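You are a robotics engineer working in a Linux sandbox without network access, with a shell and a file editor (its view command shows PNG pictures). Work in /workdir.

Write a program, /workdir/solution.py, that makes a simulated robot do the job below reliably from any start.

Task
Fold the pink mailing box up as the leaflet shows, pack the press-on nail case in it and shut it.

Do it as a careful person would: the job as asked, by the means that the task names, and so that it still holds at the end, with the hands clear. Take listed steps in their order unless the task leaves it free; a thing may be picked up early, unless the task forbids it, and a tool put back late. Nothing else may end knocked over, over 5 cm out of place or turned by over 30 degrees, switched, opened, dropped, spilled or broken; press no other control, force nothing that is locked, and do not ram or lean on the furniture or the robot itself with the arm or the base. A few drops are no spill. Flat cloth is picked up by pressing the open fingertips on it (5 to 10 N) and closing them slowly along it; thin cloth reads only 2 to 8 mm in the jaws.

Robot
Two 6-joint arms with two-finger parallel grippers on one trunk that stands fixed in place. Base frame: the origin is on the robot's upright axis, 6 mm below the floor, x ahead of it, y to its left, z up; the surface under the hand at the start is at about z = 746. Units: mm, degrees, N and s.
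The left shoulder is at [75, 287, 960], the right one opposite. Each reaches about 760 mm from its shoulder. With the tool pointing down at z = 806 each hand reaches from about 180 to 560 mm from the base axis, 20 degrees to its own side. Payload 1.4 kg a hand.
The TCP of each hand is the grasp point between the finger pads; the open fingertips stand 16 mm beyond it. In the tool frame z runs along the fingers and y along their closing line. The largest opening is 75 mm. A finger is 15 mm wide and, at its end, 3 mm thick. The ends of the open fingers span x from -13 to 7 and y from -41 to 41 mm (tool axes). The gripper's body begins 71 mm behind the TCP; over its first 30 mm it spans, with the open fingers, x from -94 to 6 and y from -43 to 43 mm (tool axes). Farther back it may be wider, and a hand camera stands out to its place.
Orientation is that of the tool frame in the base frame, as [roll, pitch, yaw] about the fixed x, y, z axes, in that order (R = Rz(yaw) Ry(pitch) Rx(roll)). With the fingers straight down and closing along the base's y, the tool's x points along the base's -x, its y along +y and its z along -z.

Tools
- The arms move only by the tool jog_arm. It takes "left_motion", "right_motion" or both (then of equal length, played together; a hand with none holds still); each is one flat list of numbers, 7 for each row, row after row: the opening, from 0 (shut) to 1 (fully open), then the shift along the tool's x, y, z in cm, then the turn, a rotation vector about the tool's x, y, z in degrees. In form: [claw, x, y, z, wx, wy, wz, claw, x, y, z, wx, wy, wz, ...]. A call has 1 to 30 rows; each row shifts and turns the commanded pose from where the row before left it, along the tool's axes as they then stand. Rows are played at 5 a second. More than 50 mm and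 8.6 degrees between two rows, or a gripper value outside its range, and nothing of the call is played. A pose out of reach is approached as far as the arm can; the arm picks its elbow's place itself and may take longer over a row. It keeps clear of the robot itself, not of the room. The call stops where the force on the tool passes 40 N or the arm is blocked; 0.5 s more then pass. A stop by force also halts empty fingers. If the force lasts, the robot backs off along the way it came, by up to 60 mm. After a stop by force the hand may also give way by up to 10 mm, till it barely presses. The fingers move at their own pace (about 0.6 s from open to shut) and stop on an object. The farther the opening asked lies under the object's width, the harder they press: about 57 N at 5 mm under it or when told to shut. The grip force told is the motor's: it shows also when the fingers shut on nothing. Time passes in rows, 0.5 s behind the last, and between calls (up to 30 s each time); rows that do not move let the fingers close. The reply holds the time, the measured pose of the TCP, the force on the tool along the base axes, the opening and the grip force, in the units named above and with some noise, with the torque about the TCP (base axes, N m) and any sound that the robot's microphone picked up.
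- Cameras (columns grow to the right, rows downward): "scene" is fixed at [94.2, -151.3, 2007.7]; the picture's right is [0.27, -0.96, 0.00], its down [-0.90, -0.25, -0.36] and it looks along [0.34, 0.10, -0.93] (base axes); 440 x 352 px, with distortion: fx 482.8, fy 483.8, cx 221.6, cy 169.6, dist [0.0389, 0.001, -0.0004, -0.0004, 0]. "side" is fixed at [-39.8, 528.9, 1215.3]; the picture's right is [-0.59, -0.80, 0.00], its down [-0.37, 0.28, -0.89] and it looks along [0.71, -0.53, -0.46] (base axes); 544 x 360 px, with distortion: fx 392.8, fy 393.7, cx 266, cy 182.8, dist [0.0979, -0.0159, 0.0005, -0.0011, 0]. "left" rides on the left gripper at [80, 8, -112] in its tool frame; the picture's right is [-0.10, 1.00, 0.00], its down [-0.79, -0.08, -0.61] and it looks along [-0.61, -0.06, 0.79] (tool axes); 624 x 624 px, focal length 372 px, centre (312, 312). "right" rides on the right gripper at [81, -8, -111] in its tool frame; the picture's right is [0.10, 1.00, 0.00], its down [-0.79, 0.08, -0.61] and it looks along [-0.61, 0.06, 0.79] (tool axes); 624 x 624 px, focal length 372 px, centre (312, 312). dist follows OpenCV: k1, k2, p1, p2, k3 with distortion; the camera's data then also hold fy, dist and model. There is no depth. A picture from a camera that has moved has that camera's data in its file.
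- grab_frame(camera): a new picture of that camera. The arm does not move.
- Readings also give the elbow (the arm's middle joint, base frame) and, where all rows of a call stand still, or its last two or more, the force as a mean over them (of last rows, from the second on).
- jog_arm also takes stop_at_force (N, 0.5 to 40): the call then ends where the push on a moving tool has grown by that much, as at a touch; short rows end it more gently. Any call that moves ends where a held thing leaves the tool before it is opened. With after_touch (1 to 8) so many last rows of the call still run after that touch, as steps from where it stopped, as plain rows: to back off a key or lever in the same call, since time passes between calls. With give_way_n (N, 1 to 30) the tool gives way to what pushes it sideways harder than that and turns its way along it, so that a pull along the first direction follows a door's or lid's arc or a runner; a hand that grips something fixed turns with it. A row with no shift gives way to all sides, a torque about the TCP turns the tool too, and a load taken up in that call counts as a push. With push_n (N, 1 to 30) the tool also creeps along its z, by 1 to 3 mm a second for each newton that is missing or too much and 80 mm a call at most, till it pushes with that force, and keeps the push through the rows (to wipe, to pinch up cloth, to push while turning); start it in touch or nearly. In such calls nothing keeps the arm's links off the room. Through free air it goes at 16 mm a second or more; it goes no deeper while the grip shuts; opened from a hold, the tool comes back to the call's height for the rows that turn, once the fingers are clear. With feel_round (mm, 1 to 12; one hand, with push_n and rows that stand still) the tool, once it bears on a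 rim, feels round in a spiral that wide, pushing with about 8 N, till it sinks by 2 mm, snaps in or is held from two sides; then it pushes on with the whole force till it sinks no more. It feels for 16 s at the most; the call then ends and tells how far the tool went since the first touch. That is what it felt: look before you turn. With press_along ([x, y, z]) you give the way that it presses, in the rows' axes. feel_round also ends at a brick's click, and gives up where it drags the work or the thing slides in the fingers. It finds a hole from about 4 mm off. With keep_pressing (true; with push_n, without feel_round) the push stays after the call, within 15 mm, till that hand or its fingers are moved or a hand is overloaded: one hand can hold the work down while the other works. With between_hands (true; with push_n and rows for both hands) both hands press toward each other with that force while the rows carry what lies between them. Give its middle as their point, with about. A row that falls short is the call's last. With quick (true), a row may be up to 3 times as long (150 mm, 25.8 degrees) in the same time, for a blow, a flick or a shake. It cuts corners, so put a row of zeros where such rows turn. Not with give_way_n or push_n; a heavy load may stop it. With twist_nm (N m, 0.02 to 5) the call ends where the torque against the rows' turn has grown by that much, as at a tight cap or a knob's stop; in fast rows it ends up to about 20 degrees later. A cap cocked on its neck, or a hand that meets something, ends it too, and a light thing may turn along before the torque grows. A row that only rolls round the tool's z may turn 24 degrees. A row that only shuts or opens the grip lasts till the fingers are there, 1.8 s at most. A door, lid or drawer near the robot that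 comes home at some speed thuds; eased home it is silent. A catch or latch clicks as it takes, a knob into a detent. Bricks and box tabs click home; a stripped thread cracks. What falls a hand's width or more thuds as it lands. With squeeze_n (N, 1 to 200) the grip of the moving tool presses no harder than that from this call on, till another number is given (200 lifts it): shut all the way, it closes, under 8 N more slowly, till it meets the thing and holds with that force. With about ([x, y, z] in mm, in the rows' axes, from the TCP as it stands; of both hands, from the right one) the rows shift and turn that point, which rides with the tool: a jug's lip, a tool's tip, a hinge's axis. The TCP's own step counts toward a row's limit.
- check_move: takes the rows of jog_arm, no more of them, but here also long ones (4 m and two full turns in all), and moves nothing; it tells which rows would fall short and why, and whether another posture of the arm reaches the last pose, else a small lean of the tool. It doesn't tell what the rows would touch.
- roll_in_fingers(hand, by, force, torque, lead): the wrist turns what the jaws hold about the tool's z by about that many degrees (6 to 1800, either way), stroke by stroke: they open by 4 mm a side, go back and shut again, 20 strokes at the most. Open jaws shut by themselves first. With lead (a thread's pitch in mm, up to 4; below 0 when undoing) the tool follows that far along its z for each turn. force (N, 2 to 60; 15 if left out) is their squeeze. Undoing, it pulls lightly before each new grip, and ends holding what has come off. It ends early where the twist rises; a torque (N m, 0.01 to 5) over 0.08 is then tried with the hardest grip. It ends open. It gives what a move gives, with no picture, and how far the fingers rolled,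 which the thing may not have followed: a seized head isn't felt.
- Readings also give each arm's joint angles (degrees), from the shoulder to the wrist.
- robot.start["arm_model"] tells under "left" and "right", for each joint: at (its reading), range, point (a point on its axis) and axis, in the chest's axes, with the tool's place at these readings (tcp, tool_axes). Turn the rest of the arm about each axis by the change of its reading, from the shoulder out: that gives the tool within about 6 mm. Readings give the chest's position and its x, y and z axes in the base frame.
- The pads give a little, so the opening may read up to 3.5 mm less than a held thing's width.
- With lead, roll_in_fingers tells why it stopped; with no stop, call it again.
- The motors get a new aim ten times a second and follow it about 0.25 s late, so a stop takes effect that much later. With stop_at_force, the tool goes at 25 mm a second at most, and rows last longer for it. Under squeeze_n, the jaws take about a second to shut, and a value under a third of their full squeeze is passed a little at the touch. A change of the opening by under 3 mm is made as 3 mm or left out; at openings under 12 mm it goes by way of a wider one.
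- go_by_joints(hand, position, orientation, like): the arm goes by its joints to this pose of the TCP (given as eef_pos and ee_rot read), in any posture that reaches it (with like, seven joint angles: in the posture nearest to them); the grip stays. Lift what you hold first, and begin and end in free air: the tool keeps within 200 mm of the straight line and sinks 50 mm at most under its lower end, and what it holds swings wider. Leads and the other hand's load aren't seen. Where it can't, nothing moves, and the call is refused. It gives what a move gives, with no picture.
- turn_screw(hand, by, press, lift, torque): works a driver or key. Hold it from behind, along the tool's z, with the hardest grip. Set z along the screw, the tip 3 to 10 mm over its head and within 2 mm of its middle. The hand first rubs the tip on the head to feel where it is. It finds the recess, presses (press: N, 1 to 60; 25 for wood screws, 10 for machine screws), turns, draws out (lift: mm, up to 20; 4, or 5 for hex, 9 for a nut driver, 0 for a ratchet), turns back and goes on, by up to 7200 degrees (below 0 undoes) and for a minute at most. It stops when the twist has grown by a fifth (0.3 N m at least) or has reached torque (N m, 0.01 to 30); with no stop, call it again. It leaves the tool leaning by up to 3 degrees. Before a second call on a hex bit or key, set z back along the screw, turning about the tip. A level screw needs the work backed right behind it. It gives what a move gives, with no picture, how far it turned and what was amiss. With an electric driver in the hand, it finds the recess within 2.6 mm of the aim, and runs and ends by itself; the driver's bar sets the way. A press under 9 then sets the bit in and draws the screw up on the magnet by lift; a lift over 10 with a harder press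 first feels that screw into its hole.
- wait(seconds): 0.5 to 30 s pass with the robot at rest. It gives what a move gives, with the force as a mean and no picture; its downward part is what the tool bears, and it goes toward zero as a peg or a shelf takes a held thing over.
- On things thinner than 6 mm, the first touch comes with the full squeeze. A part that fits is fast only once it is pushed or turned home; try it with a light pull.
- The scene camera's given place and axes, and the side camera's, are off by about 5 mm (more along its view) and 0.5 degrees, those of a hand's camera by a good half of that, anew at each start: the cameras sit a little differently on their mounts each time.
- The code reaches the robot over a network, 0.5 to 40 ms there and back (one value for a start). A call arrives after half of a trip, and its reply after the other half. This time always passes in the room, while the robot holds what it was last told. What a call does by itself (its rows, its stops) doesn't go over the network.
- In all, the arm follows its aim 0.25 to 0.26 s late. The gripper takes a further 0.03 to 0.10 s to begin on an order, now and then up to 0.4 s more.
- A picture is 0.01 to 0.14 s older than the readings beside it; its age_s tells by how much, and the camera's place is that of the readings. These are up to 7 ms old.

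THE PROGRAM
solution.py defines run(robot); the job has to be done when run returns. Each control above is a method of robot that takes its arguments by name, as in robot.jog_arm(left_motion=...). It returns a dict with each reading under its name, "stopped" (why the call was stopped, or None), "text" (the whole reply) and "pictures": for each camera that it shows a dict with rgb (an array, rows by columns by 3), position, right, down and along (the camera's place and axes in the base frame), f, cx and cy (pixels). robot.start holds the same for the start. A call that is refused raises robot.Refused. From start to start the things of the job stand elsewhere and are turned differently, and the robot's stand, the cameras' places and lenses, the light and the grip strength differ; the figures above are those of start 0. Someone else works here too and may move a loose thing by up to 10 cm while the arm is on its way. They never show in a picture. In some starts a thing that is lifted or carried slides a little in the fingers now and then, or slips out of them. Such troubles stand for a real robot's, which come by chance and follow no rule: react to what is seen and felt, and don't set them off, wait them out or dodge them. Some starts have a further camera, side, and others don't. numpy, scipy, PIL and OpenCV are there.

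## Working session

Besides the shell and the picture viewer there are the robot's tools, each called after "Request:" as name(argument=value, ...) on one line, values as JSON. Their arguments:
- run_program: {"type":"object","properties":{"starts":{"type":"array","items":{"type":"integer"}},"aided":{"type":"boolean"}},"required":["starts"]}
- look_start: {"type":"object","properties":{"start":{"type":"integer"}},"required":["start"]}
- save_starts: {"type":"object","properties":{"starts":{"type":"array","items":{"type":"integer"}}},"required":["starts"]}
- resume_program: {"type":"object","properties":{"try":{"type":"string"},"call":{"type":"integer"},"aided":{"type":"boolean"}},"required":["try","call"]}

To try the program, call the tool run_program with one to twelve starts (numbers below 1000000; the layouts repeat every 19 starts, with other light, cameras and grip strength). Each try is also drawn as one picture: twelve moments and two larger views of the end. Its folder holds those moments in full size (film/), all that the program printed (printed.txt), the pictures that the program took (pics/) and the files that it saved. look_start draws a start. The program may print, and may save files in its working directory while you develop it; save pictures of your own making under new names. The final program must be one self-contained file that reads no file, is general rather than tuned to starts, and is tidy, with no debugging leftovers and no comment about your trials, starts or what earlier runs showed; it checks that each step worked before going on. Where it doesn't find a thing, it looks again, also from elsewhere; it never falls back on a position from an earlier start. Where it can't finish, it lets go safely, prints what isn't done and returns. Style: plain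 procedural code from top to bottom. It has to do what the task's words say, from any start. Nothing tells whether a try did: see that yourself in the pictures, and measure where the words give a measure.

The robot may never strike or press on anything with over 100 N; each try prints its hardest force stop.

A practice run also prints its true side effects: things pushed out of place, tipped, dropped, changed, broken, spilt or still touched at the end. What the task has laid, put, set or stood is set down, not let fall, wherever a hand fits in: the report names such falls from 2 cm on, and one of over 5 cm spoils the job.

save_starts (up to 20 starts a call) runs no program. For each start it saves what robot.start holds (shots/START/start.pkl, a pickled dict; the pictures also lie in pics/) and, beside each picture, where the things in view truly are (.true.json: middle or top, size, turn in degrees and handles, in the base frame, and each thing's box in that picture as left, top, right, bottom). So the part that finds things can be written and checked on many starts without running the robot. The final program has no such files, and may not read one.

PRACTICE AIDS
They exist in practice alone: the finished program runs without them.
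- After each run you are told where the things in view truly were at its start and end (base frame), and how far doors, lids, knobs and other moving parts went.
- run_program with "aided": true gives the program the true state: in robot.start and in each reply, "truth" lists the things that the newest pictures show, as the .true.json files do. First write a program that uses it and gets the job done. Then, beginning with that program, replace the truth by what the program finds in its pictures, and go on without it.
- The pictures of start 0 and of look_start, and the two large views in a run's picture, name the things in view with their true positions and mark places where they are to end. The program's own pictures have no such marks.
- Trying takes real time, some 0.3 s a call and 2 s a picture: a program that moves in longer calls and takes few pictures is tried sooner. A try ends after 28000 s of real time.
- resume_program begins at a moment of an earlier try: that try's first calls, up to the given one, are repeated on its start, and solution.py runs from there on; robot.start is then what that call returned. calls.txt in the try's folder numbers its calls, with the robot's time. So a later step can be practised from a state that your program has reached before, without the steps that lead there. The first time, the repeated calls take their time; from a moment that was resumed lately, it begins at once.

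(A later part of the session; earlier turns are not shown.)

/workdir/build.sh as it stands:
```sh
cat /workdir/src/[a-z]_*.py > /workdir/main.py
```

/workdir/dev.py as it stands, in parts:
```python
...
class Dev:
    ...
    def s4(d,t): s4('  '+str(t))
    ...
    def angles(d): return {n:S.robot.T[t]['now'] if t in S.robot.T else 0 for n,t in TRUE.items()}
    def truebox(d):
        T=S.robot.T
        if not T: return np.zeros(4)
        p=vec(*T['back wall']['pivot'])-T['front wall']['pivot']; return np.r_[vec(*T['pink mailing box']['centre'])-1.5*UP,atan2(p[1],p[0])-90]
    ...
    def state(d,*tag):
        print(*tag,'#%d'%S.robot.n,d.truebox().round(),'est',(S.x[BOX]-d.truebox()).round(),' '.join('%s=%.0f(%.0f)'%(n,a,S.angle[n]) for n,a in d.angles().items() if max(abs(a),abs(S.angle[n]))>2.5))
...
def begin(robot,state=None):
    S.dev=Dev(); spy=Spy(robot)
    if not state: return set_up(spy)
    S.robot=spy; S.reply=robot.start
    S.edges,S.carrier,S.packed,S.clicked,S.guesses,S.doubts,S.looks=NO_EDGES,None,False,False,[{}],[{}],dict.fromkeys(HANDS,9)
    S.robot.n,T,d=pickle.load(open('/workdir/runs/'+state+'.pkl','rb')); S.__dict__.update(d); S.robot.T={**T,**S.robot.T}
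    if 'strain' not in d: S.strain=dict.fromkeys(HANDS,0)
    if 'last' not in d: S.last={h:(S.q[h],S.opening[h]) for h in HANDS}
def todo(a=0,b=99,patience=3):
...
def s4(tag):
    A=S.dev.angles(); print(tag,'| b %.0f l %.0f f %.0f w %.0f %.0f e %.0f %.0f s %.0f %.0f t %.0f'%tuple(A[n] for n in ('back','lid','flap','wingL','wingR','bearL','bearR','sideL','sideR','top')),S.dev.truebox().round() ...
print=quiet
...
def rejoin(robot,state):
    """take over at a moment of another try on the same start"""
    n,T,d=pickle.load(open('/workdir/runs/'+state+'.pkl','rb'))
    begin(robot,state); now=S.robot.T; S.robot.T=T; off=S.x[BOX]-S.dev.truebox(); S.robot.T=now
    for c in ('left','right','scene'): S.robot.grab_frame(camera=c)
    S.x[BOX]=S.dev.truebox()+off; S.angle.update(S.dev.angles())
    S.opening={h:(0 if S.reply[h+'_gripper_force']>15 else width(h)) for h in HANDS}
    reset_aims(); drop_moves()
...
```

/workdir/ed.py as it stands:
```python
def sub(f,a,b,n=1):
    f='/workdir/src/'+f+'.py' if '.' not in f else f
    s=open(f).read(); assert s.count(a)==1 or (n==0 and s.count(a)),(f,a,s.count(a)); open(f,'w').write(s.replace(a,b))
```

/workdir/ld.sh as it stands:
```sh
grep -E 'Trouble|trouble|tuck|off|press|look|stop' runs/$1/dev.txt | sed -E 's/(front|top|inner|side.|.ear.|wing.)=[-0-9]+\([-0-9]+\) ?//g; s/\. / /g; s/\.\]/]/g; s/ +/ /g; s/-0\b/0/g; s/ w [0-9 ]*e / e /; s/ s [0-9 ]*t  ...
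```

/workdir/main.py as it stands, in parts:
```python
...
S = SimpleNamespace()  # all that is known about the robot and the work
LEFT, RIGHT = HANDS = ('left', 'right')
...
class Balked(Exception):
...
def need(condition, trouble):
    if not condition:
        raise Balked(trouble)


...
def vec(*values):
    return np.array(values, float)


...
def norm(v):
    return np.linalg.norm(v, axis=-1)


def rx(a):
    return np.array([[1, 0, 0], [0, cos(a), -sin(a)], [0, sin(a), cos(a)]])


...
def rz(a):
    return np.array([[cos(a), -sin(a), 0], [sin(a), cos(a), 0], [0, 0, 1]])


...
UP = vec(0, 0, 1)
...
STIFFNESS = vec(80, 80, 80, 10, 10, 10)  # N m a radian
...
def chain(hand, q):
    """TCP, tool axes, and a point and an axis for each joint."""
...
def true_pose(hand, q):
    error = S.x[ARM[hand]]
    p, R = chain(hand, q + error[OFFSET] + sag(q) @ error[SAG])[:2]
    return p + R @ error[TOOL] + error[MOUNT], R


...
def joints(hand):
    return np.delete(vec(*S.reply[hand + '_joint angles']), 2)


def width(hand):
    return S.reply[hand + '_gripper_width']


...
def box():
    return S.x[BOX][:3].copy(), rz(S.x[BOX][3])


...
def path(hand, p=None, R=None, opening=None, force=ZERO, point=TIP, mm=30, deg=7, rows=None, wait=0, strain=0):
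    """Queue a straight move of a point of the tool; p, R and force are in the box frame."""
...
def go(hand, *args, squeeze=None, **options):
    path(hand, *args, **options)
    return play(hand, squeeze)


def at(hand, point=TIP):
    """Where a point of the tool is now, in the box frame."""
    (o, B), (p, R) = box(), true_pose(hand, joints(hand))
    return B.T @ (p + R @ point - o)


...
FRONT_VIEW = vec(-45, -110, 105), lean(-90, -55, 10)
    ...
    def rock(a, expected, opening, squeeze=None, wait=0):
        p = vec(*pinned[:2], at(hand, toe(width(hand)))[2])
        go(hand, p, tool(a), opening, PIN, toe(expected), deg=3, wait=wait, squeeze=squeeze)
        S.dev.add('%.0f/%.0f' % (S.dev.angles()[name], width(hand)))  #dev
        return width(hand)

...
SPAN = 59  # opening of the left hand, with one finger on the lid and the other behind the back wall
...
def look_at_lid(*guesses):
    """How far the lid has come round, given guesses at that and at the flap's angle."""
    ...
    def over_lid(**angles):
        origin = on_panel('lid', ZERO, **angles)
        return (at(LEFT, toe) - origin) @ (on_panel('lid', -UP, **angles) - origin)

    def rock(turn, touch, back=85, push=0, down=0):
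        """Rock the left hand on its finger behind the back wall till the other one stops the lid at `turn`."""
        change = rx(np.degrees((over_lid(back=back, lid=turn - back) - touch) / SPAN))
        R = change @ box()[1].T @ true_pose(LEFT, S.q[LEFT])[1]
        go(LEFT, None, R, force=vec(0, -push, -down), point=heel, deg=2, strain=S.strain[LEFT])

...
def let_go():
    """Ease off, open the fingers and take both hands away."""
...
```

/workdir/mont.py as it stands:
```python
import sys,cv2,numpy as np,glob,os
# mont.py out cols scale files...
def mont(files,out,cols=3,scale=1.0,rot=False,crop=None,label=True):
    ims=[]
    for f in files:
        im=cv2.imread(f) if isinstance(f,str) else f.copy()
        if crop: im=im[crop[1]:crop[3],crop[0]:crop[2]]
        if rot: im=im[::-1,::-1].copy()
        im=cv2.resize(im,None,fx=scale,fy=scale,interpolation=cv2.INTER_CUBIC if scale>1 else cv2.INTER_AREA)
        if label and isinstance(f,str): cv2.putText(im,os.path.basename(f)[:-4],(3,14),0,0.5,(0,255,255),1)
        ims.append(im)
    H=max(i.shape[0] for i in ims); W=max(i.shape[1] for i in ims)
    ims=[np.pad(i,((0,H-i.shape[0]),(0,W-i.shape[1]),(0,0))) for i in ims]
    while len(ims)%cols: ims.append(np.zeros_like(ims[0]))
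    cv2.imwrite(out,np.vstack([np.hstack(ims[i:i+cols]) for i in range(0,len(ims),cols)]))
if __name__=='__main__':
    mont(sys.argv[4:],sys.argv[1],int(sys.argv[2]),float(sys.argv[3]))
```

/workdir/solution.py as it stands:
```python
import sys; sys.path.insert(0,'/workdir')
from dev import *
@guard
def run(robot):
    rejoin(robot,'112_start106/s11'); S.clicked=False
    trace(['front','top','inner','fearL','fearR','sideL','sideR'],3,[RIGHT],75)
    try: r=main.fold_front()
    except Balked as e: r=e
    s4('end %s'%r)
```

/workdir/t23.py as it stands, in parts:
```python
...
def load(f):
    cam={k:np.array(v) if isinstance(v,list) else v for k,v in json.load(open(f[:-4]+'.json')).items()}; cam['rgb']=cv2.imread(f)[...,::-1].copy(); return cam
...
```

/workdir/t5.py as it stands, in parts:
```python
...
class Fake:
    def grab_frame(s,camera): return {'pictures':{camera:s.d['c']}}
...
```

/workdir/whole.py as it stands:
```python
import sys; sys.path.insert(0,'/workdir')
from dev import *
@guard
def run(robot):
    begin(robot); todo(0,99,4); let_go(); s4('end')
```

```bash
cd /workdir && cat > cl.py <<'P'
import numpy as np,sys
L=[l.split() for l in open('runs/%s/calls.txt'%sys.argv[1])]
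t=np.array([float(l[1]) for l in L]); dt=np.diff(t,prepend=0)
print(' '.join(('%s:'%L[k][0] if int(L[k][0])%5==0 or L[k][3][:2]=='go' else '')+('%.1f'%dt[k] if L[k][3]=='jog_arm' else L[k][3][:2]) for k in range(int(sys.argv[2]),min(len(L),int(sys.argv[3])))))
P
python3 cl.py 111_start104 380 900; ls runs/111_start104/pics | grep png | tail -120 | sed 's/.png//; s/_right/r/; s/_left/l/' | tr '\n' ' '; sh ld.sh 112_start104 | grep -A40 'tuck' | head -40
```

```text
2.1 1.6 gr 7.8 385:gr 4.3 gr 4.7 1.9 390:2.0 1.5 6.6 0.7 1.4 395:1.1 3.8 gr 2.7 3.6 400:gr 6.0 gr 0.9 gr 405:4.4 5.8 2.3 gr 2.7 410:gr 5.7 gr 5.5 4.8 415:3.3 1.2 1.1 1.2 1.2 420:1.2 1.1 1.2 1.1 1.2 425:gr 4.1 gr 6.2 1.2 430:1.1 1.2 1.3 1.1 1.0 435:1.1 gr 1.8 1.2 gr 440:1.7 1.1 gr 1.5 1.2 445:gr 1.7 1.1 gr 1.8 450:1.2 gr 2.0 1.1 gr 455:2.1 1.1 gr 2.4 1.1 460:gr 2.5 1.2 gr 2.7 465:1.1 gr 2.3 1.1 gr 470:2.2 1.2 gr 2.1 1.1 475:gr 2.1 1.1 gr 2.1 480:1.2 gr 2.1 1.2 gr 485:2.3 486:go 487:go 3.6 1.7 490:4.0 gr 5.8 gr 8.3 495:gr 2.5 2.3 2.2 gr 500:2.3 gr 5.2 gr 5.7 505:4.6 3.1 1.2 1.1 1.2 510:gr 4.1 gr 6.1 1.2 515:1.1 1.2 1.1 1.2 1.1 520:1.2 gr 2.2 1.2 gr 525:2.1 1.2 gr 2.1 1.1 530:gr 2.0 1.3 gr 2.1 535:1.1 gr 2.2 1.2 gr 540:2.3 1.1 gr 2.1 1.2 545:gr 2.3 1.2 gr 2.1 550:1.1 gr 2.3 1.2 gr 555:1.9 556:go 557:go 3.5 1.8 560:4.0 gr 5.4 gr 8.4 565:gr 2.8 2.3 2.2 gr 570:2.3 gr 5.3 gr 5.7 575:4.5 3.2 1.1 1.2 1.1 580:gr 3.9 gr 6.1 1.1 585:1.2 1.1 1.2 1.1 1.4 590:1.1 gr 2.0 1.1 gr 595:2.0 1.2 gr 2.3 1.1 600:gr 2.2 1.2 gr 2.2 605:1.1 gr 2.3 1.2 gr 610:2.0 1.2 gr 2.2 1.2 615:gr 2.3 1.2 gr 2.3 620:1.1 gr 2.1 623:go 624:go 625:3.6 1.7 4.0 gr 5.7 630:gr 8.0 gr 2.4 3.0 635:2.2 gr 2.3 gr 5.3 640:gr 5.5 4.6 3.1 1.2 645:1.1 1.2 gr 4.2 gr 650:6.3 1.2 1.1 1.2 1.1 655:1.2 1.3 1.2 gr 1.6 660:1.2 gr 1.8 1.2 gr 665:1.8 1.2 gr 1.8 1.2 670:gr 1.7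 1.1 gr 1.7 675:1.1 gr 2.1 1.2 gr 680:1.8 1.2 gr 2.1 1.0 685:0.7 1.0 0.8 1.0 1.1 690:1.0 3.5 gr 3.1 gr 695:2.8 3.5 3.6 gr 5.4 700:gr 8.0 gr 2.5 1.7 705:2.2 gr 3.0 gr 5.3 710:gr 5.6 4.5 3.2 1.1 715:1.2 1.1 gr 4.1 gr 720:6.4 0.9 1.2 1.1 1.2 725:1.1 1.4 1.1 gr 2.7 730:3.9 1.7 3.4 gr 5.9 735:gr 8.3 gr 2.5 2.5 740:2.2 gr 2.9 gr 5.4 745:gr 5.8 4.6 3.2 1.1 750:1.2 1.1 gr 3.9 gr 755:6.5 1.4 1.2 1.1 1.2 760:1.1 1.4 1.1 gr 1.8 765:1.2 gr 2.0 1.1 gr 770:1.8 1.2 gr 1.9 1.1 775:gr 1.8 1.1 gr 1.8 780:1.2 gr 1.9 0.9 0.8 785:1.0 1.0 0.9 1.1 0.9 790:3.4 gr 3.0 gr 2.5 795:3.4 3.1 gr 7.1 1.1 800:1.1 1.2 1.1 1.2 5.8 805:gr 5.6
389l 403l 405l 415l 423l 431l 433l 435r 446l 449_scene 451r 453r 457r 459l 461r 475r 477r 486r 489r 492r 495r 498r 501r 504r 507r 511r 514r 517r 520r 523r 526r 529r 532r 535r 542_scene 544r 546r 550r 552l 554r 561r 563r 573r 576r 579r 582r 585r 588r 591r 594r 597r 600r 603r 606r 614_scene 616r 618r 622r 624l 626r 633r 635r 645r 648r 651r 654r 657r 660r 663r 666r 669r 672r 675r 682_scene 684r 686r 690r 692l 694r 701r 703r 712r 716r 719r 722r 725r 728r 731r 734r 737r 747r 749r 753_scene 755r 757r 761r 763l 765r 772r 774r 783r 789_scene 791r 793r 797r 799l 801r 808r 810r 819r 822r 825r 829r 832r 835r 838r 848r 850r 854r 862r  tuck 152 [-1 0 0] L [-8 74 27] | b 91 l 61 f 54 e 92 93 [418 -16 730 14]
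 tuck 154 [-1 -1 0] L [-8 74 27] | b 91 l 63 f 59 e 92 93 [418 -15 730 14]
 tuck 156 [ 1 -1 1] L [-8 74 27] | b 91 l 66 f 61 e 92 93 [418 -11 730 15]
 tuck 158 [ 1 -2 -1] L [-8 74 27] | b 90 l 69 f 71 e 92 93 [418 -11 730 15]
 tuck 158 [ 3 -5 -1] L [-5 76 27] | b 86 l 74 f 77 e 92 93 [419 -9 730 15]
 tuck 158 [ 5 -5 2] L [-4 70 26] | b 84 l 74 f 90 e 89 89 [420 -8 730 16]
 tuck 158 [ 4 -3 1] L [-5 69 26] | b 84 l 73 f 97 e 89 89 [420 -8 730 16]
 tuck 158 [-1 -2 -3] L [-5 67 26] | b 84 l 72 f 106 e 89 89 [420 -8 730 16]
 tuck 158 [-1 -1 -4] L [-4 67 27] | b 84 l 73 f 108 e 89 89 [420 -8 730 16]
 tuck 159 [-2 0 -3] L [-3 65 30] | b 84 l 72 f 114 e 89 89 [421 -10 730 16]
 tuck 160 [-3 3 -4] L [-4 64 32] | b 87 l 70 f 123 e 89 89 [422 -13 730 16]
 tuck 160 [0 2 1] L [-5 64 35] | b 90 l 67 f 123 e 90 90 [423 -14 730 15]
 tuck 161 [2 1 1] L [-4 64 37] | b 91 l 66 f 123 e 90 90 [424 -17 730 15]
 tuck 162 [1 1 2] L [-5 65 39] | b 90 l 68 f 126 e 90 90 [426 -19 730 16]
 tuck 162 [0 0 -1] L [-5 65 40] | b 90 l 70 f 123 e 90 90 [426 -20 730 16]
 tuck 163 [ 0 0 0] L [-4 66 41] | b 90 l 71 f 123 e 90 90 [427 -21 730 16]
 tuck 164 [0 1 0] L [-5 66 41] | b 90 l 72 f 123 e 90 90 [427 -21 730 16]
 tuck 165 [0 0 0] L [-5 65 42] | b 91 l 72 f 124 e 90 90 [427 -22 730 16]
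 off | b 87 l 90 f 89 e 89 89 [426 -20 730 16]
 press [ -2 -45 55] [0 0.2 0.4 0.5 0.2 0.1] | b 87 l 90 f 89 e 89 89 [426 -20 730 16]
 press [ -2 -46 54] [0.1 0.4 0.9 1.1 0.3 0.2] | b 87 l 90 f 89 e 89 89 [426 -20 730 16]
 press [ -2 -45 44] [0.1 0 -1.2 0.9 0.5 0.2] | b 87 l 94 f 85 e 89 89 [426 -20 730 16]
 press [ 0 -45 45] [0.1 0.1 -1.3 0.8 0.6 0.4] | b 87 l 94 f 85 e 89 89 [426 -20 730 16]
 press [ 1 -46 44] [0.2 0.3 -1.2 0.7 0.8 0.5] | b 87 l 94 f 85 e 89 89 [426 -20 730 16]
```

```bash
cd /workdir/runs/111_start104/pics; python3 - <<'P'
import sys; sys.path.insert(0,'/workdir')
from mont import mont
mont(['%d_right.png'%n for n in (477,486,492,498,504,511,517,523,529,535,588,606)],'/workdir/tmp/a.png',4,.55,rot=True)
P
```

```text
(no output)
```

View /workdir/tmp/a.png

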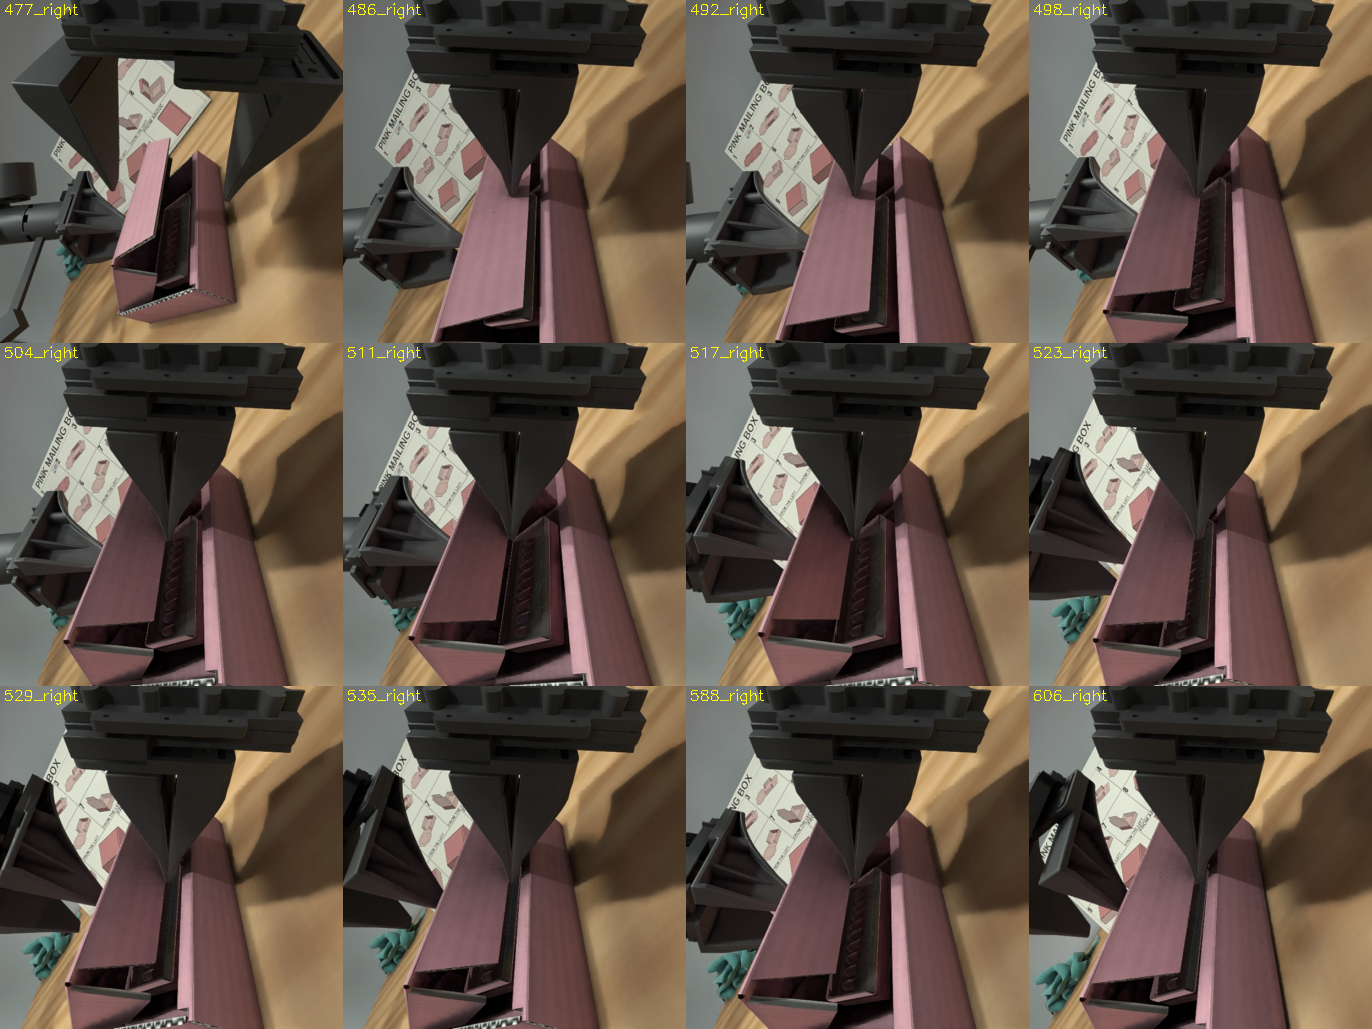

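```bash
cd /workdir && cat > peek.py <<'P'
import sys; sys.path.insert(0,'/workdir')
from dev import *
import dev
@guard
def run(robot):
    dev.reset_aims=lambda:0
    rejoin(robot,open('/workdir/tmp/state.txt').read().strip())
    try: S.robot.grab_frame(camera='side')
    except Exception: pass
    builtins.print(' '.join('%s=%.0f'%x for x in S.dev.angles().items()),S.dev.truebox())
    for h in HANDS: builtins.print(h,at(h,vec(0,-width(h)/2,16)),at(h,vec(0,width(h)/2,16)),width(h),(box()[1].T@S.reply[h+'_wrist_force']).round(),joints(h).round())
P
echo 112_start104/s17 > tmp/state.txt; cp peek.py solution.py
for r in runs/10[36]_start* runs/112_start* runs/096_start*; do echo $r $(grep ' tuck ' $r/dev.txt | sed -E 's/.* L \[[^]]* ([-0-9]+)\.\] \| b ([0-9]+) l ([0-9]+).*/\1/' | tr '\n' ' '); done
```

```text
runs/103_start59 28 28 28 28 27 24 23 22 23 25 27 30 32 34 36 37 38 39 39
runs/103_start62 31 31 31 31 30 31 32 32 33 35 37 39 41 43 45 45 44
runs/103_start63 27 27 27 27 28 27 29 30 32 33 35 37 40 42 43 43
runs/103_start68 30 30 30 30 29 28 27 27 29 31 33 35 37 39 40 40 40
runs/103_start72 32 32 32 32 31 29 27 27 27 29 30 32 33 35 38 39 40 42
runs/106_start77 30 30 30 30 30 29 29 30 32 33 35 38 41 44
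runs/106_start78 29 29 29 29 28 27 25 24 26 28 30 32 34 36 38
runs/106_start87 30 30 30 30 31 29 28 27 28 30 32 33 35 38 39 41
runs/106_start88 30 30 30 28 28 25 23 24 25 27 29 31 32 34 35 36
runs/106_start90 28 28 28 28 28 27 28 28 27 30 32 34 37 38
runs/112_start104 27 27 27 27 27 26 26 26 27 30 32 35 37 39 40 41 41 42
runs/112_start106 29 29 29 29 29 27 27 28 28 30 31 31 32
runs/112_start110 29 29 29 29 30 29 28 28 29 29 30 31 33 35 37 38 40 41 41
runs/096_start42 28 28 28 28 30 29 31 32 33 35 36 38 39 40 40
runs/096_start45 27 27 27 27 27 27 26 28 29 30 32 34 35 36 37 37 38 39 39
runs/096_start48 30 30 30 30 28 28 30 29 31 33
runs/096_start50 28 28 28 28 28 27 28 28 29 31 32 34 36 38
runs/096_start54 30 30 30 29 29 28 28 28 28 30 31 33 35 37 39 41 42 42
```

Request:
resume_program(try="111_start104", call=466, aided=true)

```text
start 104: the program ran to its end; ended at 969 s after 4 calls; force stops 0; side effects: nail box lid is still touched; nail box flap is still touched; picture: runs/119_start104/film.png
truly, at the start (base frame, mm): pink mailing box middle [426.0, -8.0, 732.0], turned 30.0 degrees; press-on nail case middle [610.0, -260.0, 741.0], turned 13.0 degrees; pink mailing box inside top [425.0, -6.0, 733.0], turned 30.0 degrees; pink mailing box left lid wing middle [251.0, 98.0, 732.0], turned to 0.0 degrees (shut 90.0, open 0.0); pink mailing box left back ear middle [287.0, 16.0, 732.0], turned to 0.0 degrees (shut 90.0, open 0.0); pink mailing box lid middle [337.0, 145.0, 732.0], turned to 0.0 degrees (shut 90.0, open 0.0); pink mailing box back wall middle [380.0, 71.0, 732.0], turned to -0.0 degrees (shut 90.0, open 0.0); pink mailing box left side middle [332.0, -62.0, 732.0], turned to 0.0 degrees (shut 90.0, open 0.0);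 pink mailing box left front ear middle [379.0, -142.0, 732.0], turned to -0.0 degrees (shut 90.0, open 0.0); pink mailing box lid flap middle [297.0, 215.0, 732.0], turned to 0.0 degrees (shut 90.0, open 0.0); pink mailing box right lid wing middle [421.0, 196.0, 732.0], turned to 0.0 degrees (shut 90.0, open 0.0); pink mailing box right back ear middle [474.0, 124.0, 732.0], turned to 0.0 degrees (shut 90.0, open 0.0); pink mailing box inner wall middle [496.0, -129.0, 732.0], turned to 0.0 degrees (shut 90.0, open 0.0); pink mailing box wall top middle [484.0, -108.0, 732.0], turned to -0.0 degrees (shut 90.0, open 0.0); pink mailing box front wall middle [471.0, -86.0, 732.0], turned to -0.0 degrees (shut 90.0, open 0.0); pink mailing box right side middle [519.0, 47.0, 732.0], turned to 0.0 degrees (shut 90.0, open 0.0)
truly, at the end (base frame, mm): pink mailing box middle [430.0, -35.0, 732.0], turned 13.0 degrees; press-on nail case middle [426.0, -28.0, 744.0], turned 12.0 degrees; pink mailing box inside top [429.0, -33.0, 733.0], turned 13.0 degrees; pink mailing box lid flap middle [440.0, -76.0, 812.0], turned to 131.4 degrees (shut 90.0, open 0.0); pink mailing box wall top middle [445.0, -99.0, 775.0], turned to 87.4 degrees (shut 90.0, open 0.0); pink mailing box lid middle [427.0, -24.0, 801.0], turned to 65.0 degrees (shut 90.0, open 0.0); pink mailing box inner wall middle [444.0, -95.0, 754.0], turned to 91.6 degrees (shut 90.0, open 0.0); pink mailing box front wall middle [446.0, -102.0, 753.0], turned to 89.3 degrees (shut 90.0, open 0.0); pink mailing box back wall middle [414.0, 33.0, 753.0], turned to 90.4 degrees (shut 90.0, open 0.0); pink mailing box left front ear middle [387.0, -112.0, 754.0], turned to 89.5 degrees (shut 90.0, open 0.0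); pink mailing box left back ear middle [354.0, 15.0, 754.0], turned to 90.0 degrees (shut 90.0, open 0.0); pink mailing box left lid wing middle [352.0, -51.0, 788.0], turned to 97.4 degrees (shut 90.0, open 0.0); pink mailing box left side middle [345.0, -54.0, 753.0], turned to 89.0 degrees (shut 90.0, open 0.0); pink mailing box right side middle [514.0, -15.0, 753.0], turned to 89.0 degrees (shut 90.0, open 0.0); leaflet middle [699.0, 236.0, 863.0], turned -58.0 degrees
truly, parts that move: pink mailing box left lid wing turns from 90 (shut) to 0 (open) degrees: 0 at the start, 0 to 172 on the way, 97.4 at the end; pink mailing box left back ear turns from 90 (shut) to 0 (open) degrees: 0 at the start, -8.3 to 172 on the way, 90 at the end; pink mailing box lid turns from 90 (shut) to 0 (open) degrees: 0 at the start, 0 to 74.3 on the way, 65 at the end; pink mailing box back wall turns from 90 (shut) to 0 (open) degrees: -0 at the start, -0.6 to 90.7 on the way, 90.4 at the end; pink mailing box left side turns from 90 (shut) to 0 (open) degrees: 0 at the start, 0 to 138 on the way, 89 at the end; pink mailing box left front ear turns from 90 (shut) to 0 (open) degrees: -0 at the start, -8.3 to 172 on the way, 89.5 at the end; pink mailing box lid flap turns from 90 (shut) to 0 (open) degrees: 0 at the start, 0 to 148.2 on the way, 131.4 at the end; pink mailing box right lid wing turns from 90 (shut) to 0 (open) degrees: 0 at the start, 0 to 172 on the way, 96.6 at the end
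front=89 top=87 inner=92 back=90 lid=65 flap=131 sideL=89 fearL=90 bearL=90 wingL=97 sideR=89 fearR=90 bearR=90 wingR=97 [430.  -35.  730.5  13.3]
left [ 0.4 20.9 68.6] [-0.5 77.  50.9] 58.8 [-0.  3.  6.] [34. 37. 98. 24. 87. 47.]
right [ -4.2 -36.1  60.5] [ -4.2 -36.1  60.5] 0.0 [-5. -0. -2.] [10. 50. 94. 25. 34. 12.]
```

```bash
cd /workdir && python3 - <<'P'
from dev import *
q=vec(34,37,98,24,87,47); p,R,pts,ax=chain(LEFT,q); B=rz(14)
for s in (-1,1):
    J=np.cross(ax,(p+R@vec(0,s*29,16)-pts)/1000)
    builtins.print(B.T@J.T@np.diag(1/STIFFNESS)@J@B*1000)
P
grep MARK runs/112_start104/dev.txt | tail -3;  grep -E 'bend' runs/112_start104/dev.txt | tr '\n' ' '; for r in 103_start62 103_start63 106_start77 112_start110; do grep 'MARK s16' runs/$r/dev.txt; done
```

```text
[[ 7.7 -1.1  2.1]
 [-1.1  6.5 -3.8]
 [ 2.1 -3.8  4.8]]
[[ 7.5 -1.5  1.9]
 [-1.5  7.4 -2.7]
 [ 1.9 -2.7  3.3]]
  MARK s15 408
  MARK s16 419
  MARK s17 510
  bend 87 turn 159.1   bend 82 turn 158.3   bend 82 turn 157.2   bend 110 turn 156.3   bend 110 turn 156.7   bend 115 turn 156.1   bend 121 turn 156.1   bend 121 turn 156.3   bend 112 turn 157.1   bend 112 turn 158.7   bend 110 turn 160.5   bend 110 turn 161.4   bend 110 turn 162.2   bend 115 turn 166.2   MARK s16 392
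  MARK s16 423
  MARK s16 388
  MARK s16 394
```

```bash
cd /workdir && python3 - <<'P'
from ed import sub
sub('h_lid','''    def rock(turn, touch, back=85, push=0, down=0):
        """Rock the left hand on its finger behind the back wall till the other one stops the lid at `turn`."""
        change = rx(np.degrees((over_lid(back=back, lid=turn - back) - touch) / SPAN))
        R = change @ box()[1].T @ true_pose(LEFT, S.q[LEFT])[1]
        go(LEFT, None, R, force=vec(0, -push, -down), point=heel, deg=2, strain=S.strain[LEFT])
''','''    def rock(turn, touch, back=85, push=0):
        """Keep the left heel low behind the back wall, and rock on it till the toe stops the lid at `turn`."""
        down = np.clip(.8 * (at(LEFT, heel)[2] - 27) / GIVE - S.force[LEFT][2], 0, 7)
        sink = GIVE * (down + S.force[LEFT][2])
        change = rx(np.degrees((over_lid(back=back, lid=turn - back) - touch - sink) / SPAN))
        R = change @ box()[1].T @ true_pose(LEFT, S.q[LEFT])[1]
        go(LEFT, None, R, force=vec(0, -push, -down), point=heel, deg=2, strain=S.strain[LEFT])
''')
sub('h_lid',", push=min(2.5, 1 + count / 2), down=1)",", push=min(2.5, 1 + count / 2))")
sub('h_lid',"rock(171, touch, 86, 2.5 * share, 2)","rock(171, touch, 86, 2.5 * share)")
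sub('h_lid',"rock(goal, touch, 86, down=2)","rock(goal, touch, 86)")
sub('h_lid',"TUCKER = FRONT_VIEW[1]\n","GIVE = 4  # mm by which that hand yields to one newton\nTUCKER = FRONT_VIEW[1]\n")
sub('h_lid',"at(LEFT, heel).round()))  #dev","np.r_[at(LEFT, heel), -10 * S.force[LEFT][2]].round()))  #dev")
sub('h_lid',"    rock(158, touch)\n","    rock(158, touch)\n    S.dev.s4('off %s %s %s' % (at(LEFT, toe).round(), at(LEFT, heel).round(), S.force[LEFT]))  #dev\n")
P
sh build.sh; cat > lid.py <<'P'
import sys,glob; sys.path.insert(0,'/workdir')
from dev import *
@guard
def run(robot):
    t=robot.start['time_s']
    for r in open('/workdir/tmp/state.txt').read().split():
        n=pickle.load(open('/workdir/runs/%s.pkl'%r,'rb'))[0]
        L=[x for x in pickle.load(open('/workdir/runs/%s/log.pkl'%r.split('/')[0],'rb')) if x['n']<=n]
        if abs(L[-1]['time_s']-t)<.5: break
    begin(robot,r); k=int(r.split('/s')[1])+1; todo(k,k+1); let_go(); s4('end '+r)
P
cp lid.py solution.py; echo 112_start104/s16 106_start77/s16 103_start62/s16 112_start110/s16 > tmp/state.txt
```

```text
(no output)
```

Request:
resume_program(try="112_start104", call=419, aided=true)

```text
start 104: the program ran to its end; ended at 1045 s after 88 calls; force stops 0; side effects: none; picture: runs/120_start104/film.png
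truly, at the start (base frame, mm): pink mailing box middle [426.0, -8.0, 732.0], turned 30.0 degrees; press-on nail case middle [610.0, -260.0, 741.0], turned 13.0 degrees; pink mailing box inside top [425.0, -6.0, 733.0], turned 30.0 degrees; pink mailing box left lid wing middle [251.0, 98.0, 732.0], turned to 0.0 degrees (shut 90.0, open 0.0); pink mailing box left back ear middle [287.0, 16.0, 732.0], turned to 0.0 degrees (shut 90.0, open 0.0); pink mailing box lid middle [337.0, 145.0, 732.0], turned to 0.0 degrees (shut 90.0, open 0.0); pink mailing box back wall middle [380.0, 71.0, 732.0], turned to -0.0 degrees (shut 90.0, open 0.0); pink mailing box left side middle [332.0, -62.0, 732.0], turned to 0.0 degrees (shut 90.0, open 0.0); pink mailing box left front ear middle [379.0, -142.0, 732.0], turned to -0.0 degrees (shut 90.0, open 0.0); pink mailing box lid flap middle [297.0, 215.0, 732.0], turned to 0.0 degrees (shut 90.0, open 0.0); pink mailing box right lid wing middle [421.0, 196.0, 732.0], turned to 0.0 degrees (shut 90.0, open 0.0); pink mailing box right back ear middle [474.0, 124.0, 732.0], turned to 0.0 degrees (shut 90.0, open 0.0); pink mailing box inner wall middle [496.0, -129.0, 732.0], turned to 0.0 degrees (shut 90.0, open 0.0); pink mailing box wall top middle [484.0, -108.0, 732.0], turned to -0.0 degrees (shut 90.0, open 0.0); pink mailing box front wall middle [471.0, -86.0, 732.0], turned to -0.0 degrees (shut 90.0, open 0.0); pink mailing box right side middle [519.0, 47.0, 732.0], turned to 0.0 degrees (shut 90.0, open 0.0)
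truly, at the end (base frame, mm): pink mailing box middle [422.0, -12.0, 732.0], turned 15.0 degrees; press-on nail case middle [415.0, -11.0, 744.0], turned 14.0 degrees; pink mailing box inside top [422.0, -10.0, 733.0], turned 15.0 degrees; pink mailing box left front ear middle [383.0, -91.0, 753.0], turned to 89.6 degrees (shut 90.0, open 0.0); pink mailing box wall top middle [440.0, -75.0, 775.0], turned to 91.6 degrees (shut 90.0, open 0.0); pink mailing box front wall middle [441.0, -79.0, 753.0], turned to 89.3 degrees (shut 90.0, open 0.0); pink mailing box lid flap middle [438.0, -67.0, 757.0], turned to 86.3 degrees (shut 90.0, open 0.0); pink mailing box inner wall middle [439.0, -72.0, 753.0], turned to 87.5 degrees (shut 90.0, open 0.0); pink mailing box left side middle [339.0, -34.0, 753.0], turned to 90.4 degrees (shut 90.0, open 0.0); pink mailing box back wall middle [404.0, 56.0, 753.0], turned to 87.1 degrees (shut 90.0, open 0.0); pink mailing box left lid wing middle [344.0, -28.0, 758.0], turned to 97.5 degrees (shut 90.0, open 0.0); pink mailing box left back ear middle [345.0, 36.0, 753.0], turned to 89.4 degrees (shut 90.0, open 0.0); pink mailing box right back ear middle [465.0, 68.0, 753.0], turned to 89.3 degrees (shut 90.0, open 0.0); pink mailing box lid middle [421.0, -5.0, 774.0], turned to 93.2 degrees (shut 90.0, open 0.0); teal towel middle [423.0, 582.0, 759.0], its own corners [[325.0, 667.0, 731.0], [441.0, 582.0, 731.0], [557.0, 582.0, 731.0], [366.0, 616.0, 795.0]], 17% lying open; pink mailing box right front ear middle [497.0, -60.0, 753.0], turned to 89.5 degrees (shut 90.0, open 0.0)
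truly, parts that move: pink mailing box left lid wing turns from 90 (shut) to 0 (open) degrees: 0 at the start, 0 to 172 on the way, 97.5 at the end; pink mailing box left back ear turns from 90 (shut) to 0 (open) degrees: 0 at the start, -11.8 to 172 on the way, 89.4 at the end; pink mailing box lid turns from 90 (shut) to 0 (open) degrees: 0 at the start, -0.1 to 93.2 on the way, 93.2 at the end; pink mailing box back wall turns from 90 (shut) to 0 (open) degrees: -0 at the start, -0.6 to 90.7 on the way, 87.1 at the end; pink mailing box left side turns from 90 (shut) to 0 (open) degrees: 0 at the start, 0 to 139.9 on the way, 90.4 at the end; pink mailing box left front ear turns from 90 (shut) to 0 (open) degrees: -0 at the start, -11.8 to 172 on the way, 89.6 at the end; pink mailing box lid flap turns from 90 (shut) to 0 (open) degrees: 0 at the start, 0 to 125 on the way, 86.3 at the end; pink mailing box right lid wing turns from 90 (shut) to 0 (open) degrees: 0 at the start, 0 to 172 on the way, 97.1 at the end
end 112_start104/s16 | b 87 l 93 f 86 w 98 97 e 89 89 s 90 90 t 92 [422. -12. 730.  16.]
```

```bash
cd /workdir && sh ld.sh 120_start104;  grep -E 'bend' runs/120_start104/dev.txt | tr -s ' \n' ' '
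```

```text
 tuck 152 [-1 0 -1] L [-13 75 24 10] | b 90 l 61 f 57 e 92 93 [419 -16 730 13]
 tuck 154 [0 0 3] L [-13 75 24 10] | b 90 l 63 f 60 e 92 93 [420 -15 730 13]
 tuck 156 [ 1 -1 0] L [-13 75 24 10] | b 90 l 66 f 60 e 92 93 [420 -11 730 13]
 tuck 158 [ 1 -2 2] L [-13 75 24 10] | b 90 l 68 f 69 e 92 93 [420 -10 730 13]
 tuck 158 [ 1 -4 -1] L [-11 74 28 5] | b 89 l 70 f 85 e 92 93 [420 -9 730 13]
 tuck 158 [ 8 -6 0] L [-9 67 27 7] | b 84 l 73 f 95 e 89 89 [423 -9 730 15]
 tuck 159 [ 1 -5 -3] L [-9 68 28 7] | b 84 l 74 f 97 e 89 89 [423 -9 730 16]
 tuck 161 [ 3 -4 0] L [-9 67 28 9] | b 85 l 76 f 98 e 89 89 [423 -9 730 16]
 tuck 162 [-1 -1 -5] L [-9 67 28 11] | b 85 l 77 f 108 e 89 89 [423 -9 730 16]
 tuck 164 [-2 1 -2] L [-9 65 30 14] | b 85 l 77 f 116 e 89 89 [423 -10 730 15]
 tuck 164 [-3 3 -2] L [-10 66 30 19] | b 86 l 76 f 120 e 89 89 [424 -11 730 15]
 tuck 165 [-3 3 -2] L [-10 65 31 25] | b 88 l 75 f 122 e 89 89 [424 -12 730 15]
 tuck 166 [-2 2 -1] L [-10 65 31 32] | b 89 l 74 f 120 e 90 90 [424 -12 730 15]
 tuck 167 [-2 1 1] L [-10 66 30 39] | b 90 l 73 f 121 e 90 90 [424 -13 730 15]
 tuck 167 [2 0 1] L [-11 66 31 46] | b 90 l 74 f 119 e 90 90 [424 -13 730 15]
 tuck 168 [ 3 0 3] L [-10 67 30 53] | b 91 l 74 f 118 e 90 90 [424 -13 730 15]
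 off | b 87 l 88 f 90 e 89 89 [424 -13 730 15]
 off [-18 35 52] [-19 82 17] [ 0 0 -3.5] | b 87 l 91 f 88 e 89 89 [422 -12 730 16]
 press [ -5 -45 54] [ 0 0.2 0.4 0.7 0.1 0.1] | b 87 l 91 f 88 e 89 89 [422 -12 730 16]
 press [ 0 -45 51] [0 0.4 0.8 0.4 0.1 0.3] | b 87 l 91 f 88 e 89 89 [422 -12 730 16]
 press [ 1 -45 48] [0.1 0.5 0.7 0.3 0.2 0.2] | b 87 l 92 f 87 e 89 89 [422 -12 730 16]
 press [ 1 -45 46] [0.1 0.3 0.4 0.1 0.2 0.1] | b 87 l 93 f 86 e 89 89 [422 -12 730 16]
 press [ 1 -46 46] [0.2 0.3 0.1 0.3 0.3 0 ] | b 87 l 93 f 86 e 89 89 [422 -12 730 16]
 bend 85 turn 158.4 bend 98 turn 157.1 bend 102 turn 158.7 bend 103 turn 160.3 bend 109 turn 161.7 bend 119 turn 161.7 bend 121 turn 162.1 bend 122 turn 162.5 bend 121 turn 162.8 bend 118 turn 164.5 bend 115 turn 165.5 bend 123 turn 168.8 
```

```bash
cd /workdir && python3 - <<'P'
from ed import sub
sub('h_lid','''    outcomes = (170, 90), (178, 88), (163, 60), (155, 45)
    for goal in (175, 179, 183):
        if look_at_lid(*outcomes) > 175:
            break
        rock(goal, touch, 86)
    rock(158, touch)
    S.dev.s4('off %s %s %s' % (at(LEFT, toe).round(), at(LEFT, heel).round(), S.force[LEFT]))  #dev
    need(look_at_lid(*outcomes) > 165, 'the flap does not go in')
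    go(LEFT, at(LEFT) + [0, 40, 40], mm=15)
''','''    for goal in (175, 179, 183):
        if look_at_lid((170, 90), (178, 88), (163, 60), (155, 45)) > 175:
            break
        rock(goal, touch, 86)
    path(LEFT, at(LEFT) + [0, 4, 8], rows=4)
    go(LEFT, at(LEFT) + [0, 40, 40], mm=15)
    S.dev.s4('off')  #dev
''')
P
sh build.sh; for s in 108 111 112; do cat runs/111_start$s/printed.txt | cut -c1-330; n=$(grep go_by runs/111_start$s/calls.txt | awk '{printf $1" "}'); echo $n; done;  cat runs/105_start87/printed.txt | cut -c1-330; python3 cl.py 111_start111 40 130;  python3 cl.py 111_start112 40 130
```

```text
Trouble with the right side: left hand, stopped in row 16 (left hand): the force on the tool passed its limit at 40 N (the readings are from after the stop); the commanded pose is now the measured one
Trouble with packing the case: right hand, stopped in row 12 (right hand): the held thing left the tool; the commanded pose is now the measured one
1 2 114 115 396 397
Trouble with the left hand's survey: left hand, stopped in row 4 (left hand): the force on the tool passed its limit at 40 N (the readings are from after the stop); the commanded pose is now the measured one
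1 2 76 77
Trouble with the left hand's survey: left hand, stopped in row 6 (left hand): the force on the tool passed its limit at 40 N (the readings are from after the stop); the commanded pose is now the measured one
1 2 62 63
Trouble with making room: the case has moved out of reach
Trouble with the right side: left hand, stopped in row 4 (left hand): the force on the tool passed its limit at 40 N (the readings are from after the stop); the commanded pose is now the measured one
gr 3.1 gr 2.3 45:3.2 gr 4.1 0.7 0.7 50:0.8 1.3 1.3 1.9 2.3 55:2.1 2.4 gr 4.4 1.3 60:1.3 1.5 2.4 2.1 2.3 65:gr 4.5 1.8 1.3 1.5 70:2.4 2.1 2.3 gr 4.4 75:1.7 76:go 77:go 1.7 2.9 80:gr 4.9 gr 4.1 gr 85:4.0 1.4 1.3 1.7 2.1 90:1.5 gr 4.3 gr 5.0 95:2.7 2.3 gr 4.5 gr 100:4.0 4.3 0.7 1.3 1.3 105:1.7 3.1 2.1 2.1 gr 110:4.4 1.3 1.3 1.7 2.6 115:2.1 2.1 gr 4.4 1.3 120:1.6 1.7 2.2 1.5 gr 125:4.2 1.3 1.5 1.9 1.3 130:1.5
0.8 0.8 1.3 1.4 45:2.4 2.5 2.2 2.3 gr 50:4.2 1.4 1.3 2.0 2.5 55:2.2 2.3 gr 4.5 1.3 60:1.4 1.8 62:go 63:go 1.7 65:3.9 gr 5.1 gr 4.7 70:gr 3.8 1.4 1.3 1.7 75:2.6 2.1 2.4 gr 4.0 80:1.4 1.7 1.8 2.2 1.9 85:gr 3.8 6.6 2.1 gr 90:2.7 3.6 2.1 gr 6.1 95:4.8 gr 3.6 4.2 1.5 100:1.4 1.8 1.4 1.5 1.1 105:1.7 1.7 2.2 1.9 gr 110:4.7 gr 3.9 0.7 0.8 115:0.7 1.4 1.3 2.5 2.5 120:2.2 2.1 gr 4.3 1.4 125:1.3 2.7 3.0 2.2 2.1 130:gr
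```

```bash
cd /workdir && python3 - <<'P'
import pickle,glob,numpy as np
for f in sorted(glob.glob('runs/09[46]_*/log.pkl')+glob.glob('runs/10[36]_*/log.pkl')+glob.glob('runs/112_*/log.pkl')):
    L=pickle.load(open(f,'rb')); t=open(f.replace('log.pkl','dev.txt')).read()
    import re
    a=int(re.search(r'MARK s10 (\d+)',t)[1]); b=int(re.search(r'MARK s11 (\d+)',t)[1])
    F=sorted([(max(np.linalg.norm(r[h+'_wrist_force']) for h in('left','right')),r['n']) for r in L if not a<r['n']<=b])[::-1]
    print(f.split('/')[1],' '.join('%.0f@%d'%x for x in F[:4]),'med %.0f'%np.median([x for x,_ in F if x>12]),[r['n'] for r in L if r['stopped'] and 'limit' in r['stopped']])
P
cd runs/111_start111/pics; ls *.png | sed -n 14,28p | tr '\n' ' '; cd ../../111_start112/pics;  ls *.png | sed -n 14,28p | tr '\n' ' '
```

```text
094_start19 27@242 27@243 26@178 26@250 med 22 []
094_start20 30@242 30@253 29@326 29@162 med 23 []
094_start22 27@264 27@190 27@274 27@282 med 22 []
094_start25 28@294 28@295 27@59 27@177 med 23 []
094_start27 28@314 28@257 28@258 28@313 med 23 []
094_start28 28@147 27@266 26@329 26@131 med 22 []
094_start30 26@358 26@302 26@162 26@86 med 22 []
094_start37 26@390 26@434 26@391 25@418 med 22 []
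096_start42 29@315 28@314 26@317 26@316 med 22 []
096_start45 28@380 28@281 27@358 27@282 med 23 []
096_start48 26@327 26@145 25@345 25@161 med 21 []
096_start50 26@323 26@313 26@345 26@237 med 22 [130]
096_start54 27@349 26@149 26@264 26@355 med 22 []
103_start59 31@329 30@274 29@252 29@328 med 23 []
103_start62 27@353 26@178 26@63 26@62 med 22 []
103_start63 28@379 28@358 27@138 27@308 med 23 []
103_start68 26@351 26@314 26@375 25@240 med 22 []
103_start72 29@290 28@395 28@289 28@293 med 23 []
106_start77 29@241 28@349 27@262 27@242 med 23 []
106_start78 27@310 26@232 26@309 26@331 med 23 []
106_start87 26@97 26@223 25@89 25@84 med 22 []
106_start88 28@255 27@348 27@314 27@262 med 23 []
106_start90 27@364 26@365 26@356 26@271 med 22 []
112_start104 27@389 27@179 26@191 26@182 med 22 []
112_start106 27@305 27@41 26@306 26@82 med 22 []
112_start110 27@332 27@262 26@275 26@311 med 22 []
035_right.png 038_right.png 042_right.png 046_scene.png 048_right.png 053_scene.png 055_right.png 059_left.png 073_left.png 083_left.png 093_left.png 101_scene.png 103_left.png 105_left.png 113_left.png 037_right.png 041_right.png 045_right.png 048_scene.png 050_left.png 065_left.png 075_left.png 086_scene.png 088_left.png 091_left.png 100_left.png 108_left.png 113_right.png 118_right.png 122_left.png 
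```

```bash
cd /workdir/runs; python3 - <<'P'
import sys; sys.path.insert(0,'/workdir')
from mont import mont
mont(['111_start111/pics/%03d_left.png'%n for n in (59,73,83,93,105)]+['111_start112/pics/%03d_left.png'%n for n in (50,65,75,91,100)],'/workdir/tmp/a.png',5,.45,rot=True)
P
```

```text
(no output)
```

View /workdir/tmp/a.png

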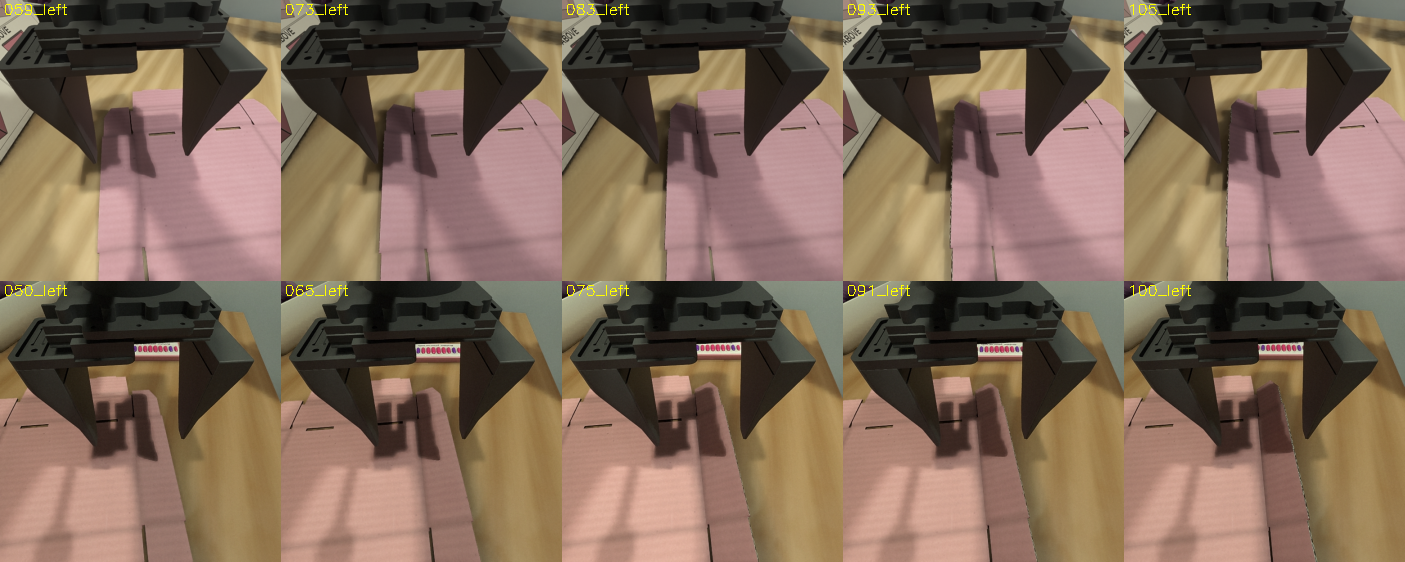

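```bash
cd /workdir && python3 - <<'P'
from ed import sub
sub('d_move',"go(hand, p - UP, force=force, point=point, rows=3)","go(hand, p - UP, force=force, point=point, rows=5)")
P
sh build.sh; cp whole.py solution.py
```

```text
(no output)
```

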